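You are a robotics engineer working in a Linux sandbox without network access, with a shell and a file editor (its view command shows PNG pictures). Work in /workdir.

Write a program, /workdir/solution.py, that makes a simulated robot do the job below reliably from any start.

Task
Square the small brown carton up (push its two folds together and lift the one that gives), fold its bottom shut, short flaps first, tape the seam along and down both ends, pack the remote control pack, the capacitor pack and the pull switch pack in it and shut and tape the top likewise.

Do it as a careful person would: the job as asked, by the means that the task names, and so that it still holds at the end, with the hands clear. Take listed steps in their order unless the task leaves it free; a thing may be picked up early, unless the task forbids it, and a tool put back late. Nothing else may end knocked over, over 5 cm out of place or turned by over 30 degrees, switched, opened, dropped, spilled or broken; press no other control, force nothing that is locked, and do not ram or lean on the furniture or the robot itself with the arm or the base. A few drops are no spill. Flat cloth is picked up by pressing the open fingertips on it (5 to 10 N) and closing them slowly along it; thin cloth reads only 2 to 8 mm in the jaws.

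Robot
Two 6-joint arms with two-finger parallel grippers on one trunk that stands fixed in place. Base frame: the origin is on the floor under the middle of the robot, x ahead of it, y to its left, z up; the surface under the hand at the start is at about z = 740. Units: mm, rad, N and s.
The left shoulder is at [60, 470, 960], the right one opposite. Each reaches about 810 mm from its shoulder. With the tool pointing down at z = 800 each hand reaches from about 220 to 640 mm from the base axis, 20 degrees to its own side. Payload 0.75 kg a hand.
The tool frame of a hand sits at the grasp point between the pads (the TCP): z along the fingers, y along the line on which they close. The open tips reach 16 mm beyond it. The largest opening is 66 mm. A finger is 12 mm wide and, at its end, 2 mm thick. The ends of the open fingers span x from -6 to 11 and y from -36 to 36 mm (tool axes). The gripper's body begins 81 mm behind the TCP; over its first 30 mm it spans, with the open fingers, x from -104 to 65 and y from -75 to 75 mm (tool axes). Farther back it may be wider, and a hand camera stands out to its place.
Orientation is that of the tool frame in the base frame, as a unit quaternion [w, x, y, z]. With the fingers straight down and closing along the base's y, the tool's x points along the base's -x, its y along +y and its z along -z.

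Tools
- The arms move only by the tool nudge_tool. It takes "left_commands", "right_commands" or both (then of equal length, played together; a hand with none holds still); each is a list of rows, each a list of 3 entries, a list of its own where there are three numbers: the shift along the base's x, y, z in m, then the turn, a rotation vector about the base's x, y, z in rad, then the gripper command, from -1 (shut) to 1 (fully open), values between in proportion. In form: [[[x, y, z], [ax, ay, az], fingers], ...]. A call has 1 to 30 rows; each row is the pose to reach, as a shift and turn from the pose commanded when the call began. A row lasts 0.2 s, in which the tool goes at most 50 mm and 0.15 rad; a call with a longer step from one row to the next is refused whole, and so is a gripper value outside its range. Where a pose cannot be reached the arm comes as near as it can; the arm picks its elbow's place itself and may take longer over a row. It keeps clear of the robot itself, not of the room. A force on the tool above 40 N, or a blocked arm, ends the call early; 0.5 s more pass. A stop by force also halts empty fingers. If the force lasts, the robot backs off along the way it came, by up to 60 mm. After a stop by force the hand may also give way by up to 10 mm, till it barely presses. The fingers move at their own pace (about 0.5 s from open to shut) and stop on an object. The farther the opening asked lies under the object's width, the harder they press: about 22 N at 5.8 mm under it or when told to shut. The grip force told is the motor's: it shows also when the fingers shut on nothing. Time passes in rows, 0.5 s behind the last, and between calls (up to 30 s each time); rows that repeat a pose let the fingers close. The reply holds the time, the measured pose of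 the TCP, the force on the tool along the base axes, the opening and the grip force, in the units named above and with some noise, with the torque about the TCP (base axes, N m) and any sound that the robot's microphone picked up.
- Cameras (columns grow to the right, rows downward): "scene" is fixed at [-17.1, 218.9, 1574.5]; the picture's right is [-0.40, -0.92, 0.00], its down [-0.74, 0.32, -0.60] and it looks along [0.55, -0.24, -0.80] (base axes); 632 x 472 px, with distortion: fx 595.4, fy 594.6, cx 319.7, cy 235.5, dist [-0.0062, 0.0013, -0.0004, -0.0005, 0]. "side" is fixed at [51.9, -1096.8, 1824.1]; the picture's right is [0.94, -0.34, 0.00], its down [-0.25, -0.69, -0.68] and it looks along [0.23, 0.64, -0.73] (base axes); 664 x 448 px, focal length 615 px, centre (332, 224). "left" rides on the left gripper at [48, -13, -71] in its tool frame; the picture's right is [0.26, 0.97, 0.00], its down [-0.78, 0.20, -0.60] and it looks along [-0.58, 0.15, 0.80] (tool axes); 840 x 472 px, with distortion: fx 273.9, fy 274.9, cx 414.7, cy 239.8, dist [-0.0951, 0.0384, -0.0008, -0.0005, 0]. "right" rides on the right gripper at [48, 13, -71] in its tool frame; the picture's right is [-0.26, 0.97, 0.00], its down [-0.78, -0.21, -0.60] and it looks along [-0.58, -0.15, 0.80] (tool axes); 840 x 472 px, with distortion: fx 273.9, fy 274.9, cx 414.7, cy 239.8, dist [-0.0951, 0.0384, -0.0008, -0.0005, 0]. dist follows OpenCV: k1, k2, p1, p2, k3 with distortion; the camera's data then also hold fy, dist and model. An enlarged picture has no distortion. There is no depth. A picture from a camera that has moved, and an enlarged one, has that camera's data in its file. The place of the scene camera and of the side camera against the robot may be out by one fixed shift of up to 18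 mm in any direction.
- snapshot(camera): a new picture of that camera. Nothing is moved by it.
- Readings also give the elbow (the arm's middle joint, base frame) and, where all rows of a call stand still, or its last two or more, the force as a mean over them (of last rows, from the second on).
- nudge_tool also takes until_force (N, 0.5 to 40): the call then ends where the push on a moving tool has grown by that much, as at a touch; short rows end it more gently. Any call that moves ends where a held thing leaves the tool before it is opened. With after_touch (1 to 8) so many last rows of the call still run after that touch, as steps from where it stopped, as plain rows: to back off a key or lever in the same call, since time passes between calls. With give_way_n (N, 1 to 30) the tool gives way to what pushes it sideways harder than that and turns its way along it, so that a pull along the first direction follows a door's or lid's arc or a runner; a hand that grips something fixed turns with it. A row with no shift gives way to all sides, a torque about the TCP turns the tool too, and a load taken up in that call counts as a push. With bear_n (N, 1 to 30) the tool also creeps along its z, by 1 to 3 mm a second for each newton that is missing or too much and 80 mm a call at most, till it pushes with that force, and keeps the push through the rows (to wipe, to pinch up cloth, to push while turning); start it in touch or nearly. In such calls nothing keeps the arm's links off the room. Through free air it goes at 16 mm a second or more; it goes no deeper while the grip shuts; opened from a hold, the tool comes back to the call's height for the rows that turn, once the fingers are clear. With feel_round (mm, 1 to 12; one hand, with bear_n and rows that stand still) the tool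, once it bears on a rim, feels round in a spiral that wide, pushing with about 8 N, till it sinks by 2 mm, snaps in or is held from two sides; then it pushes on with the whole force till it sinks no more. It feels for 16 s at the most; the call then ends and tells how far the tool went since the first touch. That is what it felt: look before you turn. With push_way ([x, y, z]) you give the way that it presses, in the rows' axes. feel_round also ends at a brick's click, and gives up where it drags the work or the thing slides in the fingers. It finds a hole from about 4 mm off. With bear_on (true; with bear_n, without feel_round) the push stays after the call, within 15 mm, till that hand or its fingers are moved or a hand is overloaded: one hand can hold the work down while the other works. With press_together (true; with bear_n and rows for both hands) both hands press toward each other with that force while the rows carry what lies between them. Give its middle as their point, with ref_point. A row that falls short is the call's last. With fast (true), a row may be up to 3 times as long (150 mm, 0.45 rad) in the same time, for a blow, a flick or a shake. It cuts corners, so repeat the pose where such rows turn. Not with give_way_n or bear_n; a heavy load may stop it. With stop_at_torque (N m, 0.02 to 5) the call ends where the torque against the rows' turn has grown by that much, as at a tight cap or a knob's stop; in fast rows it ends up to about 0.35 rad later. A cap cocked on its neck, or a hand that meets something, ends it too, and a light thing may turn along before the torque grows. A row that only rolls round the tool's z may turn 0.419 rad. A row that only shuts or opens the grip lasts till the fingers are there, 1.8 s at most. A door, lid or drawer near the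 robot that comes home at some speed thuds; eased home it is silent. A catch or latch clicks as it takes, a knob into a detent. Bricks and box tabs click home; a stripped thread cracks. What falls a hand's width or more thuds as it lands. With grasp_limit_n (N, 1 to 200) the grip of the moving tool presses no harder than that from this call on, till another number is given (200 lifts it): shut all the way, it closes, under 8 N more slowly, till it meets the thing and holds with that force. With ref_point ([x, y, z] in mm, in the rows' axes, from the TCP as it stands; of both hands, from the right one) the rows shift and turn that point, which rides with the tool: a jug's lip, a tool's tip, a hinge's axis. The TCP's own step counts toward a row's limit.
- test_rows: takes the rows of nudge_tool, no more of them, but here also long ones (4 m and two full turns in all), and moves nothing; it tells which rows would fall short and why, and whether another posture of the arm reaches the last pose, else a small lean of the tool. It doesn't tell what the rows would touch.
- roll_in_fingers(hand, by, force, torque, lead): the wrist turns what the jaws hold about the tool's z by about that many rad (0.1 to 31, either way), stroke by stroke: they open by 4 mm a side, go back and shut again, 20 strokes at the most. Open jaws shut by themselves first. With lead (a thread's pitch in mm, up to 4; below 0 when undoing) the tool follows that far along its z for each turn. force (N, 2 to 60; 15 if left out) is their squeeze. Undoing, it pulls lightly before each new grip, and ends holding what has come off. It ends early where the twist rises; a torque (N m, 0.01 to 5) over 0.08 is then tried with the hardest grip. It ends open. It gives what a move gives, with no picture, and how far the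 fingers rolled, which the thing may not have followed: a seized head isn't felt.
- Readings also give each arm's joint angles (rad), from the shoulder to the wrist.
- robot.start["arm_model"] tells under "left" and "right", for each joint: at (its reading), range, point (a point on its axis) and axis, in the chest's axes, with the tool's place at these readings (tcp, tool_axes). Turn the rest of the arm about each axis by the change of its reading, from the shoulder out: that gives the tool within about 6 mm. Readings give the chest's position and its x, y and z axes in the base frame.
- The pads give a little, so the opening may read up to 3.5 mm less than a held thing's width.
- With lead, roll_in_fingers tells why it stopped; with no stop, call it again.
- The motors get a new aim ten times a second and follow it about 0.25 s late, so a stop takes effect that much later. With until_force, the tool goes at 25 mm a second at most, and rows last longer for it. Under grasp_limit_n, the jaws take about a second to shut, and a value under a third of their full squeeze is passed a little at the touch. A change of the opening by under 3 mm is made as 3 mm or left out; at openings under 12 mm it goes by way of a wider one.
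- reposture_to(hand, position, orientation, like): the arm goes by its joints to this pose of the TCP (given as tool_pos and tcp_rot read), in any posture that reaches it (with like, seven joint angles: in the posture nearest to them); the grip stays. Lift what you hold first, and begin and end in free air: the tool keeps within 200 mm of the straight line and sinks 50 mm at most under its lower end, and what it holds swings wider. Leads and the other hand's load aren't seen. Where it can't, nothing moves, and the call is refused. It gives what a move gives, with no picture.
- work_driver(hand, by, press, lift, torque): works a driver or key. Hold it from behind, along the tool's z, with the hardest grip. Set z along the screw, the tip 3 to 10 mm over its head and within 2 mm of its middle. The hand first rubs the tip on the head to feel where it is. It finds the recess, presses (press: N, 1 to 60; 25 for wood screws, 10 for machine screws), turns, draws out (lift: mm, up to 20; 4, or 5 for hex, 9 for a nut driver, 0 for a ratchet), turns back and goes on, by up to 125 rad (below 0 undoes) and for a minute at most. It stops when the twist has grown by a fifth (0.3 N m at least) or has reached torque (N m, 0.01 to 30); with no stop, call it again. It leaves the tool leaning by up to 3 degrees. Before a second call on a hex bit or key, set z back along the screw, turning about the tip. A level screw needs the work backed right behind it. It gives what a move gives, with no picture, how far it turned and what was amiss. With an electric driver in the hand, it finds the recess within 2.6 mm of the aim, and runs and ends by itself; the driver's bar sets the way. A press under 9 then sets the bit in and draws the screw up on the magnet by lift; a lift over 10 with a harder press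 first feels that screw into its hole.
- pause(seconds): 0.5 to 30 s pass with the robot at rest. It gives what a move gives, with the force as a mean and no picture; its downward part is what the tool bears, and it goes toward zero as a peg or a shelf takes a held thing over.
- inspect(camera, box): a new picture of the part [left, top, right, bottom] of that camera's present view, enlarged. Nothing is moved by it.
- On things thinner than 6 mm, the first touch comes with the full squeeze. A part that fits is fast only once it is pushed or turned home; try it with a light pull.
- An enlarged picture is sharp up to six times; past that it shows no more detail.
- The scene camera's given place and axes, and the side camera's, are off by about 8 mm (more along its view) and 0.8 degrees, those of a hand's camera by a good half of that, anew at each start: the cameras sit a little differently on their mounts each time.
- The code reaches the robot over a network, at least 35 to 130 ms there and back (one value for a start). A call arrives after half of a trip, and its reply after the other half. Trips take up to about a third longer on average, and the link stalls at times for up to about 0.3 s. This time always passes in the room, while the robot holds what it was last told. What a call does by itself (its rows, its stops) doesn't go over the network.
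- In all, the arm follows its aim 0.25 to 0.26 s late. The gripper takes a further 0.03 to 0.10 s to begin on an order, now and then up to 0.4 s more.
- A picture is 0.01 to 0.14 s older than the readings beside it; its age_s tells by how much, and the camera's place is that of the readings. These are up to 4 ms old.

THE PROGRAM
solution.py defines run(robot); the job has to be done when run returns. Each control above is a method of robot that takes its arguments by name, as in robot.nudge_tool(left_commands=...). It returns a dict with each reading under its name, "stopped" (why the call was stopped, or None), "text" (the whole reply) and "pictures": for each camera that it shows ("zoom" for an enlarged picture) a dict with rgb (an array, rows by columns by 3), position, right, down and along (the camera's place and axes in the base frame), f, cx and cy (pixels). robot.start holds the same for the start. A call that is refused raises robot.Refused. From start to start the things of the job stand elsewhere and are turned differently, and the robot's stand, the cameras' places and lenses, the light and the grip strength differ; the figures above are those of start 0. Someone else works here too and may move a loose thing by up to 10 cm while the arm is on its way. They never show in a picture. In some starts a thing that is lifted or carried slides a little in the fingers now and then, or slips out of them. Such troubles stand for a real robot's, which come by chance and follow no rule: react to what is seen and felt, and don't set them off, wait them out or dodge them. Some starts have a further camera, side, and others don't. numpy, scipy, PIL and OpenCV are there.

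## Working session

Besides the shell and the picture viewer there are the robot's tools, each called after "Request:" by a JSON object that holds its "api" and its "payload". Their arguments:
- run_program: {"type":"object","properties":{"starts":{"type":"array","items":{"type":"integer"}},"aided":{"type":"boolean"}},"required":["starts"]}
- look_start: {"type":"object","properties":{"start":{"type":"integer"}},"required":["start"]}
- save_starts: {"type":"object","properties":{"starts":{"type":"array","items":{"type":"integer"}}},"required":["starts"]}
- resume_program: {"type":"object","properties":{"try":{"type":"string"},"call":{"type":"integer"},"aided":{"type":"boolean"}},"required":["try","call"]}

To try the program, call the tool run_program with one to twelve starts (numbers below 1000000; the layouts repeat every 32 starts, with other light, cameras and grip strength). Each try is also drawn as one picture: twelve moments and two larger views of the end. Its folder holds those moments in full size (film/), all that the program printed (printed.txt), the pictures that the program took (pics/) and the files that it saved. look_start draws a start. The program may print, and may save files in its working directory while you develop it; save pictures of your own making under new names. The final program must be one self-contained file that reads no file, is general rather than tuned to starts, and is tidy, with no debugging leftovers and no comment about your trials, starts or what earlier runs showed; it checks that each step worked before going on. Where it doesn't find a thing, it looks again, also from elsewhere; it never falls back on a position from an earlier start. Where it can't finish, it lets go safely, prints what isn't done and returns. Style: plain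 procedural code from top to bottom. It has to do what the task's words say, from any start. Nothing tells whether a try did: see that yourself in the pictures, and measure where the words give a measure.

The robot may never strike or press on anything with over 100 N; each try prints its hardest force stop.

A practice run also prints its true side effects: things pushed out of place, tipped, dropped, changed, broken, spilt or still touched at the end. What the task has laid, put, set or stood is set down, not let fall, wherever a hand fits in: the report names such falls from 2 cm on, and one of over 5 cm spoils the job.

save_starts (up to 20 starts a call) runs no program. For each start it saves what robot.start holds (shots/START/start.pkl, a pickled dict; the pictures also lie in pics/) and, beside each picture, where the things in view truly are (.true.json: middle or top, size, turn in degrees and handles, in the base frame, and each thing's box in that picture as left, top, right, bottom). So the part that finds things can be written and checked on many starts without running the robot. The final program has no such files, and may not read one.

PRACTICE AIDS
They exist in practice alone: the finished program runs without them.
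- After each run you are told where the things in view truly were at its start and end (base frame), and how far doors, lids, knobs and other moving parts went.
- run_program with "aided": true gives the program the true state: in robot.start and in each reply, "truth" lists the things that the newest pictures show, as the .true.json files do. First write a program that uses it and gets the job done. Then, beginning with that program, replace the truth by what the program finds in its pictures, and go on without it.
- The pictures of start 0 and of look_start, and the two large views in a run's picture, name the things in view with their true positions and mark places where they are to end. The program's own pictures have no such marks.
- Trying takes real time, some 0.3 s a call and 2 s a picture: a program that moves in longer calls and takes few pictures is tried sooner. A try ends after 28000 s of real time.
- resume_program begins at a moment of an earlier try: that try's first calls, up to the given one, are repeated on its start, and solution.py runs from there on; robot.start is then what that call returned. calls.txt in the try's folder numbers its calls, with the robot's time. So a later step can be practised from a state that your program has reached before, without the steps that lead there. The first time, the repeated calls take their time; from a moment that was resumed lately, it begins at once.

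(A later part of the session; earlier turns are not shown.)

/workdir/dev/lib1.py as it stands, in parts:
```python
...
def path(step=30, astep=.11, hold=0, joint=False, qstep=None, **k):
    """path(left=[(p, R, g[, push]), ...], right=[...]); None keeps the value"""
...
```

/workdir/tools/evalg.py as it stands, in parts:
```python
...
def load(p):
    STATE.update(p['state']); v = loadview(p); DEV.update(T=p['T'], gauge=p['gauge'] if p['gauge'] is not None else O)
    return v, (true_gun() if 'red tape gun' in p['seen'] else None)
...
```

```bash
cd /workdir && cat src/p4_tape.py
```

```text
# ---------------------------------------------------------------- the tape gun

ROLLER = V(139.5, -47.5, 0)    # in the gun's axes
PINCH = V(3, 0, 12)            # where the fingertips bear, in the tool's axes
GUN_WEIGHT = 3.4
STAND = blocks(((STAND_FRONT - 200, 0, 735), 0, (200, 600, 98)))
HELD_GUN = blocks(((-90, -16.5, 0), 0, (63, 10, 15)), *[((35, 9, 0), by, (53.8, 7.1, 24)) for by in range(0, 180, 15)])


def gun_in_hand(swung, grasp):
    """The gun's middle and axes in the tool's axes, hanging by that angle from a grasp point on its handle."""
    axes = np.array([[cosd(swung), 0, sind(swung)], [0, -1, 0], [sind(swung), 0, -cosd(swung)]]).T
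    return -axes @ grasp, axes


def carry_gun(middle, axes):
    STATE['gun'] = middle, axes
    ARM['left'].update(push_at=middle + axes @ ROLLER, load=GUN_WEIGHT, load_at=middle + axes @ V(25, 0, -5))


def gun_pose(roller, way, forward_by):
    """The left hand's pose with the roller at a point, the nose down and the handle leaning along `way`."""
    middle, axes = STATE['gun']
    nose, axle = -Z * cosd(forward_by) - way * sind(forward_by), np.cross(Z, way)
    gun = np.column_stack([nose, np.cross(axle, nose), axle])
    R = gun @ axes.T
    return roller - gun @ ROLLER - R @ middle, R


def gun_grasp(place, up=0):
    nose = heading(place[2])
    side = np.cross(Z, nose)
    return V(*place[:2], TABLE + 23 + up) - nose * 43 - side * 16.5, frame(-Z, -side)


def held_gun_outline(view, shape):
    """The handle's and the roll's outline, and the near rim of the roll's face."""
    block, local, _ = outline(view, shape, 10)
    rim = [[heading(a + by) * r + (125, 25.5, 24) for by, r in ((-5, 54), (5, 54), (0, 53))]
           for a in range(120, 225, 10)]
    return np.r_[block, [0] * len(rim)], np.vstack([local, rim]), np.arange(len(block) + len(rim)) < len(block)


def see_gun_in_hand():
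    """Finds how the gun hangs in the left hand: how far swung, where gripped, how twisted and pried."""
    def hanging(x):
        middle, axes = gun_in_hand(x[0], V(x[1], -17, x[2]))
        askew = rotvec(axes @ np.radians([x[3], 0, x[4]]))
        return askew @ middle, askew @ axes

    def model(x, view):
        middle, axes = hanging(x)
        return moved(HELD_GUN, arm['R'] @ axes, O, arm['p'] + arm['R'] @ middle)

    def fit(guess):
        return refine([view], model, V(*guess, 0), V(.8, 6, 4, 1.5, .3), V(1, -1, 0), (24, 12, 6, 3), held_gun_outline)
    arm, view = ARM['left'], dict(snapshot('left'), hidden=False)
    guesses = (48, -52, -13, -1), (48, -40, -10, -1), (48, -62, -15, -1), (41, -50, 10, -1), (48, -50, -12, -8)
    x, met, _ = max(map(fit, guesses), key=lambda result: result[1])
    if met < .3 or x[2] > 3:
        raise RuntimeError('the tape gun does not hang in the hand as it should')
    carry_gun(*hanging(x))


def lies_on_plate(place):
    return gun_frame(place)[1][2, 2] > cosd(12)


def take_gun():
    """Takes the gun by its handle, lightly at first, so that it swings nose down against the hand."""
    for attempt in range(4):
        place = find_thing(GUN, STATE['things'][GUN], 130, ['left'])
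        if not lies_on_plate(place):
            STATE['gun_astray'] = True
            break
        swing('left', *gun_grasp(place, 150), .6)
        go('left', gun_grasp(place, 70))
        settle('left')
        seen = fit_gun([snapshot('left')], place, 20, 0)
        if seen is None or norm(wrap(seen - place)[:3]) > 10:
            shift('left', Z * 150)
            continue
        go('left', gun_grasp(seen), step=12)
        settle('left')
        set_grip('left', -1, 2, grasp_limit_n=13)
        if not 12 < ARM['left']['opening'] < 29:
            set_grip('left', .6)
            shift('left', Z * 200)
            continue
        STATE.setdefault('gun_home', seen)
        STATE['gun'] = gun_in_hand(0, V(-42, -16.5, -7))
        shift('left', Z * 135, step=12)
        set_grip('left', -1, 3, grasp_limit_n=200)
        shift('left', Z * 100, step=20)
        see_gun_in_hand()
        go('left', gun_pose(V(400, 330, 900), Y, 0), by_joints=True)
        return
    raise RuntimeError('the tape gun could not be taken')


def put_gun_back():
    """Sets the gun's nose on the table where it lay and lowers the handle about it."""
    def handle(angle, up=0):
        return nose_tip + Z * up + turn(np.cross(Z, nose), angle) @ (Z * 21 - nose * 195), R
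    place = STATE['gun_home']
    nose, R = heading(place[2]), gun_grasp(place)[1]
    nose_tip = gun_grasp(place, -22)[0] + nose * 190
    arm, beside = ARM['left'], gun_pose(V(400, 330, 930), Y, 0)
    roller = arm['aim_p'] + arm['aim_R'] @ arm['push_at']
    if roller[1] < 290:
        clear = STATE['carton']['middle'][2] + 145
        go('left', (*drawn_in('left', arm['aim_p'] + Z * max(0, clear - roller[2]), arm['aim_R']), None, O), step=15)
        go('left', gun_pose(V(370, 280, max(clear, 930)), Y, 0), by_joints=True)
    go('left', (*beside, None, O), by_joints=True)
    go('left', handle(45, 60), by_joints=True)
    go('left', handle(45, 10), step=12)
    ARM['left'].update(push_at=O, load=1.5)
    go('left', handle(45), handle(39), handle(29), step=8, grasp_limit_n=13)
    ARM['left'].update(load=0)
    go('left', handle(20), handle(10), handle(0), step=8, dwell=1)
    set_grip('left', .5, 2, grasp_limit_n=200)
    del STATE['gun']
    STATE['things'][GUN] = place.copy()
    shift('left', Z * 150)


def gun_is_home():
    """Whether the gun lies where it belongs; one that has slipped from the hand is sought."""
    if STATE.get('gun_astray'):
        home, guess = STATE['gun_home'], STATE['things'][GUN]
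        place = find_thing(GUN, guess, 220)
        if norm(place[:2] - guess[:2]) > 100:
            place = find_thing(GUN, place, 160)
        STATE['gun_astray'] = (not lies_on_plate(place) or norm(place[:2] - home[:2]) > 35
                               or abs(wrap(place[2] - home[2])) > 18)
    return not STATE.get('gun_astray')


def slide_gun(place, others):
    """Slides the gun out into the open under a fingertip; one that is on edge is laid over to its roomier side."""
    def room_to_fall(side):
        points = np.vstack([top, middle + V((-150, -16, 0), (-90, -16, 0), ROLLER) @ axes.T])
        fallen = points + (side - Z) * (points[:, 2:] - TABLE) + (side + Z) * 29
        return min(clearance(fallen, others), fallen[0, 0] - STATE['edge'], 20) - 5 * side @ axle

    def merit(R):
        poses = [(point - R @ TIP, R) for point in (tip, tip + way, tip + Z * 60)]
        if not all(within_reach('left', *pose) for pose in [*poses, drawn_in('left', poses[0][0] + Z * 170, R)]):
            return -np.inf
        return min(20, *[clearance(hand_points(*pose, -1), [*others, handle]) for pose in poses]) - 30 * R[2, 2]
    middle, axes = gun_frame(place)
    axle, handle, top = axes[:, 2], moved(blocks(GUN_HANDLE), axes, O, middle), middle + axes @ V(35, 9, 0) + Z * 53
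    if abs(axle[2]) < .5:
        way = max((axle, -axle), key=room_to_fall) * (70, 70, 0)
        tip = top + way / 7
    else:
        way = np.r_[np.clip((320, 340) - place[:2], -80, 80), 0]
        tip = middle + axes @ V(20, 0, 26 if axle[2] > 0 else -30)
    R = max((lean(heading(to), by) for to, by in grid(range(0, 360, 30), (0, 15, 30))), key=merit)
    p = tip - R @ TIP
    swing('left', *drawn_in('left', p + Z * 170, R), -1)
    go('left', (p + Z * 15,))
    settle('left')
    expect()
    go('left', (p,), (p, None, None, -Z * 10), step=5, dwell=1)
    go('left', (p + way, None, None, unit(way) * 4 - Z * 10), step=10, dwell=1)
    go('left', (*drawn_in('left', p + way + Z * 170, R), None, O))


def fetch_gun(carton, attempt):
    """Raises a gun that is amiss by its handle's end, pinched so that it hangs, and lays it down at home.

    A grasp is: how far behind the gun's middle, the hand's roll, its way round the handle, its lean aside, and its
    lean once the gun hangs. The gun goes down with its nose trailing, for the roller would run off under a push.
    """
    def raising(grasp, share, up=0):
        behind, roll, round_by, aside, hanging = grasp
        R = axes @ ry(round_by) @ turn(X, aside) @ rz(roll)
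        R = rotvec(logrot(rotvec(upright) @ axes @ ry(90 + hanging) @ rz(roll) @ R.T) * share) @ R
        pinched = middle + axes @ ROLLER + rotvec(upright * .85 * share) @ axes @ (V(-behind, -16.5, 0) - ROLLER)
        return pinched + Z * up - R @ PINCH, R

    def trailing(grasp, by, up=3):
        R, length = lean(heading(home[2]), .65 * by, grasp[1]), grasp[0] + 150 + by / 2
        pinched = V(150 + 1.3 * by - length * cosd(by), -16.5, 29 * cosd(by) + length * sind(by) + up)
        return V(*home[:2], TABLE) + rz(home[2]) @ pinched - R @ PINCH, R

    def ways(grasp):
        p, R = raising(grasp, 0)
        stages = ([(V(*p[:2], max(p[2] + 70, 930)) - R[:, 2] * 70, R)],
                  [raising(grasp, share, 8) for share in (.1, .2, .4, .6, .8, 1)] + [raising(grasp, 1, 50)],
                  [trailing(grasp, 70, 30)] + [trailing(grasp, by) for by in range(70, -1, -10)])
        return [[drawn_in('left', *pose) for pose in stage] for stage in stages]

    def merit(grasp):
        p, R = raising(grasp, 0)
        if R[2, 2] > -.6 or not all(within_reach('left', *pose) for pose in sum(ways(grasp), [(p, R)])):
            return -np.inf
        hand = np.vstack([hand_points(p - R[:, 2] * back, R, .5) for back in (0, 20, 40, 80)])
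        room = min(clearance(hand, others), 3 * clearance(hand, [handle]) - 9, 14)
        return room - (abs(grasp[0] - 100) + 2 * abs(grasp[3]) + abs(grasp[4]) / 4) / 12 - 12 * (1 + R[2, 2])
    place, home = STATE['things'][GUN], STATE['gun_home']
    middle, axes = gun_frame(place)
    handle, upright = moved(blocks(GUN_HANDLE), axes, O, middle), unit(np.cross(Z, axes[:, 0])) * np.arccos(-axes[2, 0])
    others = obstacles(GUN) + [carton['shape'], STAND, blocks((BENCH - Z * 50, 0, (600, 900, 50)))]
    grasp = max(grid((85, 100, 115), (0, 180), range(-30, 211, 15), (-28, -14, 0, 14, 28), (-25, 0, 25)), key=merit)
    if merit(grasp) < 0 or attempt % 4 == 3:
        slide_gun(place, others)
        return
    (p, R), (above, up, down) = raising(grasp, 0), ways(grasp)
    swing('left', *above[0], .5)
    go('left', (p - R[:, 2] * 60,))
    settle('left')
    go('left', (p,), step=12)
    settle('left')
    set_grip('left', -1, 2, grasp_limit_n=13)
    expect()
    if not 12 < ARM['left']['opening'] < 34:
        raise RuntimeError('the fingers missed the tape gun')
    ARM['left'].update(load=GUN_WEIGHT / 2, load_at=O)
    go('left', *up[:-1], step=15, by_joints=True)
    ARM['left'].update(load=GUN_WEIGHT)
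    go('left', up[-1], step=15, grasp_limit_n=200)
    go('left', down[0], step=20, by_joints=True)
    ARM['left'].update(load=GUN_WEIGHT / 4)
    STATE['things'][GUN] = home.copy()
    go('left', *down[1:], step=12, dwell=1, by_joints=True)
    ARM['left'].update(load=0)
    set_grip('left', .3, 2)
    shift('left', Z * 150)


def pressing_pose(carton, along, across, up, press=0, forward=0, turned=38, by=25):
    """The open right hand over the carton's top."""
    R = lean(rz(turned) @ carton['along'], by, 180)
    tip = carton['middle'] + carton['along'] * along + carton['across'] * across + Z * (57 + up)
    return tip - R @ TIP, R, 1, carton['along'] * forward - Z * press


def roller_pose(seam, along, up, forward_by, push=0, press=0):
    """The left hand's waypoint with the roller at a place in the carton's axes, set right by what was found amiss.

    It allows for the soft wrist, which lets the roller drift aside, and for the arm's reach.
    """
    drift = np.interp(along, (-126, -100, 60, 100, 125), (np.interp(up, (4, 50, 82), (0, -3.5, -6)), -4, -3.5, -.5, .5))
    point = seam['middle'] + rz(seam['yaw']) @ (V(along, -drift, up) + seam['amiss'])
    while forward_by > 60 and not within_reach('left', *gun_pose(point - Z * 3, seam['along'], forward_by)):
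        forward_by -= 1
    return (*gun_pose(point, seam['along'], forward_by), None, seam['along'] * push - Z * press)


def roller_place(seam):
    return (ARM['left']['p'] + ARM['left']['R'] @ ARM['left']['push_at'] - seam['middle']) @ rz(seam['yaw'])


def roll(seam, *stations, step=8, dwell=0):
    go('left', *[roller_pose(seam, *station) for station in stations], step=step, dwell=dwell)


def tape_near_end(seam, held):
    """Rolls the tape up the near end. It rips where it is laid; if it doesn't, the roller tries a little aside."""
    def against(*stations, step=8):
        both(*[(roller_pose(seam, along, up, 0, push), holding_pose(held, 0, 20, max(0, push - 1.5)))
               for along, up, push in stations], step=step, dwell=1)
    amiss, aside, low = seam['amiss'], seam['amiss'][1], 13 if seam['kind'][1] else 6
    roll(seam, (-145, low, 0), step=20)
    settle('left')
    for push, more in ((6, 0), (7, 8), (7, -8), (9, 0)):
        STATE['heard'], amiss[:2] = '', (0, aside + more)
        against((-140, low, 0), (-128, low, 0), (-126, low, 5))
        amiss[0] = np.clip(roller_place(seam)[0] + 126, -10, 12)
        against((-126, low, push), (-126, 28, push), (-126, 50, push), step=6)
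        if 'rip' in STATE['heard']:
            against((-126, 70, 5), (-125, 82, 3))
            amiss[0] = 0
            return
        against((-142, 45, 0), (-142, low, 0), step=12)
    raise RuntimeError('the tape did not stick')


def tape_along(seam, held):
    """Rolls the tape along the seam; the right hand makes way and then presses down behind the roller."""
    roll(seam, (-108, 80, 3, 1), (-102, 68, 4, 1, 5), (-85, 66, 4, 2, 7))
    if roller_place(seam)[0] < -92:
        roll(seam, (-95, 82, 4, 1), (-85, 68, 4, 1, 5), (-75, 66, 4, 2, 7))
    if roller_place(seam)[0] < -92:
        raise RuntimeError('the roller did not get onto the flaps')
    go('right', holding_pose(held, 25), pressing_pose(seam, 80, -120, 90, turned=25, by=42), step=15)
    roll(seam, (-40, 66, 12, 2, 6), (0, 66, 15, 2, 6), (40, 66, 20, 2, 6), (75, 66, 30, 2, 6))
    go('right', pressing_pose(seam, 60, -140, 90, turned=25, by=42), pressing_pose(seam, -70, -120, 60, by=30),
       *[pressing_pose(seam, -80, -20, up, press) for up, press in ((25, 0), (0, 0), (0, 20))], step=20)


def tape_far_end(seam):
    """Rolls on till the roller drops over the edge, then down the far end, and tips the blade onto the tape.

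    The gun lies nearly level for it, so that the wall does not pry it out of the fingers.
    """
    def against(up, forward_by, push, press=0, step=4):
        seam['amiss'][0] = roller_place(seam)[0] - 125
        both((roller_pose(seam, 125, up, forward_by, -push, press), pressing_pose(seam, -80, -20, 0, 20, .8 * push)),
             step=step, dwell=1)
    level = 81 if seam['kind'][1] else 86
    roll(seam, (84, 66, 50, 2, 6), (92, 64, level, 2, 5), dwell=1)
    top = roller_place(seam)[2]
    for along in range(104, 141, 6):
        roll(seam, (along, top, level, 0, 4.5 if along < 108 else 3), step=4, dwell=1)
        if roller_place(seam)[2] < top - 6:
            break
    roll(seam, (roller_place(seam)[0] + 5, 48, level, 0, 2), step=4, dwell=1)
    for up, push in ((45, 3), (36, 4.5), (24, 5), (12, 5)):
        against(up, level, push, 1.5)
        seam['amiss'][1] -= .4
    STATE['heard'] = ''
    for forward_by in (55, 44, 38, 32, 26):
        if 'snap' not in STATE['heard']:
            against(16, forward_by, 5, step=8)


def run_tape(carton, held, aside):
    """Rolls the tape up the near end, along the seam and down the far end, and cuts it there.

    `held` is the carton as it stood when the right hand took over its flaps.
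    """
    seam = dict(carton, amiss=V(0, aside, 0))
    way = gun_pose(V(295, 200, carton['middle'][2] + 100), heading(55), 0), roller_pose(seam, -130, 100, 3)
    go('left', *[drawn_in('left', *pose[:2]) for pose in (*way, roller_pose(seam, -150, 65, 3))])
    see_gun_in_hand()
    tape_near_end(seam, held)
    tape_along(seam, held)
    tape_far_end(seam)
    roll(seam, (165, 30, 30), (175, 80, 30), step=15)
    go('right', pressing_pose(carton, -80, -20, 0), pressing_pose(carton, -80, -20, 25), step=12)
    withdraw(60, 50)


def is_taped(carton):
    """Whether the flaps are shut and the tape runs along the seam and down both ends."""
    if carton['flaps'].min() < 70:
        return False
    c, t = carton['middle'], carton['along']
    views = [look_from(h, V(*(c + SIDE[h] * (t * 250 + carton['across'] * 80))[:2], 1070).clip(230 * X - 999 * Y),
                       c + SIDE[h] * t * 80, Z) for h in HANDS]
    seam = taped_points(sum(views, []), carton, c + Z * 54 + np.linspace(-100, 100, 11)[:, None] * t)
    ends = [taped_points(view, carton, c + SIDE[h] * t * 113.5 + V(40, 30, 22, 10)[:, None] * Z)
            for h, view in zip(HANDS, views) if view]
    return len(ends) == 2 and seam.sum() >= 9 and np.all(ends)


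# ---------------------------------------------------------------- packing

# For each pack: its place in the carton (along, across) and how hard it may be gripped.
PACKING = {'remote control pack': (25, -32, 14), 'capacitor pack': (60, 33, 11), 'pull switch pack': (-37, 33, 11)}


def pack_grasp(name, place, h, by, outward, skew, off):
    """A grasp across a pack, `off` from its middle, the hand leaning `by` along it and `outward` across it."""
    along = heading(wrap(place[2] + SIDE[h] * 50, 180) - SIDE[h] * 50)
    far_side = np.sign(np.cross(along, V(*place[:2], 0) - SHOULDER[h])[2])
    askew = rz(far_side * skew) @ along
    R = turn(askew, far_side * outward) @ lean(askew, by)
    height = max(size_of(name, place)[2] - 24, 9 + 33 * sind(outward) * cosd(by))
    return V(*place[:2], TABLE + height) - along * off - R @ TIP, R


def pack_release(name, carton, h, off):
    along, across, _ = PACKING[name]
    t = -SIDE[h] * carton['along']
    R = turn(carton['along'], 12 * np.sign(across)) @ lean(t, 22)
    return carton['middle'] + t * (along - off - 6) + carton['across'] * across + Z * .75 * (PACKS[name][2] - 38), R


def best_grasp(name, place, carton):
    """The merit and the figures of the grasp on a pack that is best within reach and clear of all else."""
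    others, options = obstacles(name) + [carton['shape']], []
    offs = {'remote control pack': (10, 22, 34), 'capacitor pack': (12,), 'pull switch pack': (-20,)}[name]
    for h in HANDS if name == 'remote control pack' else ('right',):
        for by, outward, skew, off in grid((22, 30, 37), (0, 7, 13), (0, 12), offs):
            p, R = pack_grasp(name, place, h, by, outward, skew, off)
            reach = max(wrist_reach(h, *pose) for pose in ((p, R), (p + Z * 60, R), pack_release(name, carton, h, off)))
            options.append((12 - max(0, reach - 572) / 2 - (by + 2 * outward + skew + off - offs[0] - 22) / 10,
                            h, by, outward, skew, off))
    best = (-np.inf,)
    for merit, *grasp in sorted(options, reverse=True):
        if merit > best[0]:
            p, R = pack_grasp(name, place, *grasp)
            room = min(clearance(hand_points(p + d, R), others) for d in (O, Z * 30, Z * 60, R @ Z * -35, R @ Z * -80))
            best = max(best, (merit - max(0, 12 - room), *grasp))
    return best


def packing_place(name, carton):
    """Where the carton, its long flaps spread, leaves most room to take a pack; where it stands, if that will do."""
    def merit(place):
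        spread = carton_at(*place, 90, (-77, 0, -77, 0), *carton['kind'])
        bother = 2 * (not is_at(carton, place)) + norm(place[:2] - (335, 10)) / 60
        return best_grasp(name, STATE['things'][name], spread)[0] - bother
    xs = [max(x, STATE['edge'] + 70) for x in (300, 330)]
    return max([*grid(xs, np.arange(-50, 71, 30), [90]), V(*carton['fit'][:2], 90)], key=merit)


def is_packed(name, carton):
    """Whether a pack is in the carton. One that is neither there nor known on the table is sought."""
    if name in STATE['things']:
        return False
    for aside in (-60, -130):
        views = look_from('right', V(carton['middle'][0], carton['middle'][1] + aside, 1120), carton['middle'], Z + Y)
        if any(shows_pack(view, carton, name) for view in views):
            return True
    place = find_thing(name, V(*STATE['last_held'][:2], 90, FLAT), 170)
    if np.all(np.abs((V(*place[:2], 0) - carton['middle']) @ rz(carton['yaw']))[:2] < (LONG / 2, WIDE / 2)):
        del STATE['things'][name]
    return name not in STATE['things']


def grip_pack(name, h, p, R, width):
    go(h, (p - R[:, 2] * 45, R))
    settle(h)
    for back in (12, 0):
        go(h, (p - R[:, 2] * back,), step=12)
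        if ARM[h]['force'][2] > 10:
            raise RuntimeError('the fingers came down on the ' + name)
    settle(h)
    set_grip(h, -1, 2, grasp_limit_n=PACKING[name][2])
    if abs(ARM[h]['opening'] - width) > 8:
        raise RuntimeError('the fingers missed the ' + name)
    del STATE['things'][name]
    STATE['pack'] = h, p, R, width


def lay_down(name, carton):
    """Takes a pack that stands on end by its top and tips it on the table, well past its balance."""
    def hold(spot, yaw, tipped, thick):
        height = (size[2] - 20) * cosd(tipped) + thick / 2 * sind(tipped)
        return V(*spot, TABLE + height), lean(heading(yaw), 55 - tipped)

    def merit(pose, *more_points):
        p, R = pose
        room = clearance(np.vstack([hand_points(p, R), hand_points(p + Z * 70, R), *more_points]), others)
        too_far = max(0, wrist_reach(h, p + Z * 50, R) - 580) + 100 * (not within_reach(h, p, R))
        return min(room, 20) - too_far - norm(p[:2] - place[:2]) / 15
    h, place, others = 'right', STATE['things'][name], obstacles(name) + [carton['shape']]
    size = size_of(name, place)
    side = max(range(4), key=lambda k: merit(hold(place[:2], place[2] + 90 * k, 0, 0)) + 4 * (k % 2))
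    p, R = hold(place[:2], place[2] + 90 * side, 0, 0)
    laid = grid((-30, 0, 30), np.linspace(-.6, .6, 5) * size[2], [-25])
    ends = [hold(place[:2] + d, 80, 60, size[side % 2]) for d in grid(range(-140, 1, 20), range(-100, 61, 20))]
    q, Q = max(ends, key=lambda end: merit(end, end[0] + laid))
    swing(h, *drawn_in(h, p + Z * 170 - R[:, 2] * 45, R), 1)
    grip_pack(name, h, p, R, size[1 - side % 2])
    go(h, (p + Z * 50,), (q + Z * 50, Q), step=12)
    settle(h)
    go(h, (q,), step=10)
    let_go_of_pack()
    go(h, (q + Z * 50, Q, 1), drawn_in(h, q + Z * 170, Q), step=20)
    park(h)


def pack(name, carton):
    """Takes a pack from the table and sets it into the carton."""
    place = STATE['things'][name]
    _, h, *grasp = best_grasp(name, place, carton)
    p, R = pack_grasp(name, place, h, *grasp)
    above = drawn_in(h, p + Z * 170 - R[:, 2] * 70, R)
    swing(h, *above, 1)
    go(h, (p - R[:, 2] * 80,))
    settle(h)
    seen = fit_pack(name, [snapshot(h)], place, 20, (FLAT, ON_SIDE))
    if seen is None or norm(seen - place) > 14:
        go(h, above)
        park(h)
        seen = find_thing(name, place, 130)
        if norm(seen - place) > 8 or seen[3] != place[3]:
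            return
        swing(h, *above, 1)
    STATE['things'][name] = seen
    p, R = pack_grasp(name, seen, h, *grasp)
    grip_pack(name, h, p, R, size_of(name, seen)[1])
    q, Q = pack_release(name, carton, h, grasp[3])
    shift(h, Z * 60, step=12)
    go(h, drawn_in(h, V(p[0] - 30, p[1] + SIDE[h] * 10, 965), R), drawn_in(h, q + Z * 185, Q), (q + Z * 70,), step=22)
    settle(h)
    expect(carton)
    go(h, (q,), step=10)
    let_go_of_pack()
    go(h, (q + Z * 70,), drawn_in(h, q + Z * 165, Q), step=20)


def let_go_of_pack():
    h, _, _, width = STATE.pop('pack')
    STATE['last_held'] = ARM[h]['p']
    set_grip(h, (width + 7) / 33 - 1, 2)
```

```bash
cd /workdir && cat > tools/tapepics.py <<'E'
import sys, glob, json, os
import numpy as np
from PIL import Image, ImageDraw
rows = []
for run in sys.argv[2:]:
    pics = []
    for f in sorted(glob.glob(run + '/pics/*.json'), key=lambda f: int(os.path.basename(f).split('_')[0])):
        n = int(os.path.basename(f).split('_')[0])
        d = json.load(open(f))
        if n > 100 and ('left' in f or 'right' in f):
            pics.append((n, f, d))
    pairs = [(a, b) for a, b in zip(pics, pics[1:]) if 'left' in a[1] and 'right' in b[1] and b[0] - a[0] <= 4
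             and all(1052 < v[2]['position'][2] < 1090 for v in (a, b)) and b[2]['position'][0] < 262]
    # last of the bottom's checks and last of the top's
    keep = [p for p, q in zip(pairs, pairs[1:] + [None]) if q is None or q[0][0] - p[0][0] > 150]
    row = Image.new('RGB', (4 * 330, 290))
    for i, (n, f, d) in enumerate([v for p in keep[-2:] for v in p]):
        im = Image.open(f[:-5] + '.png').convert('RGB').crop((415 - 135, 20, 415 + 135, 257)).resize((330, 290), Image.LANCZOS)
        ImageDraw.Draw(im).text((3, 3), '%s %s (%d checks)' % (os.path.basename(run), os.path.basename(f)[:-5], len(pairs)), fill=(0, 255, 255))
        row.paste(im, (330 * i, 0))
    rows.append(np.array(row))
Image.fromarray(np.vstack(rows)).save(sys.argv[1])
E
python tools/tapepics.py /tmp/t104.png runs/104_start134 runs/104_start138 runs/104_start139 runs/104_start140 runs/104_start141
```

```text
(no output)
```

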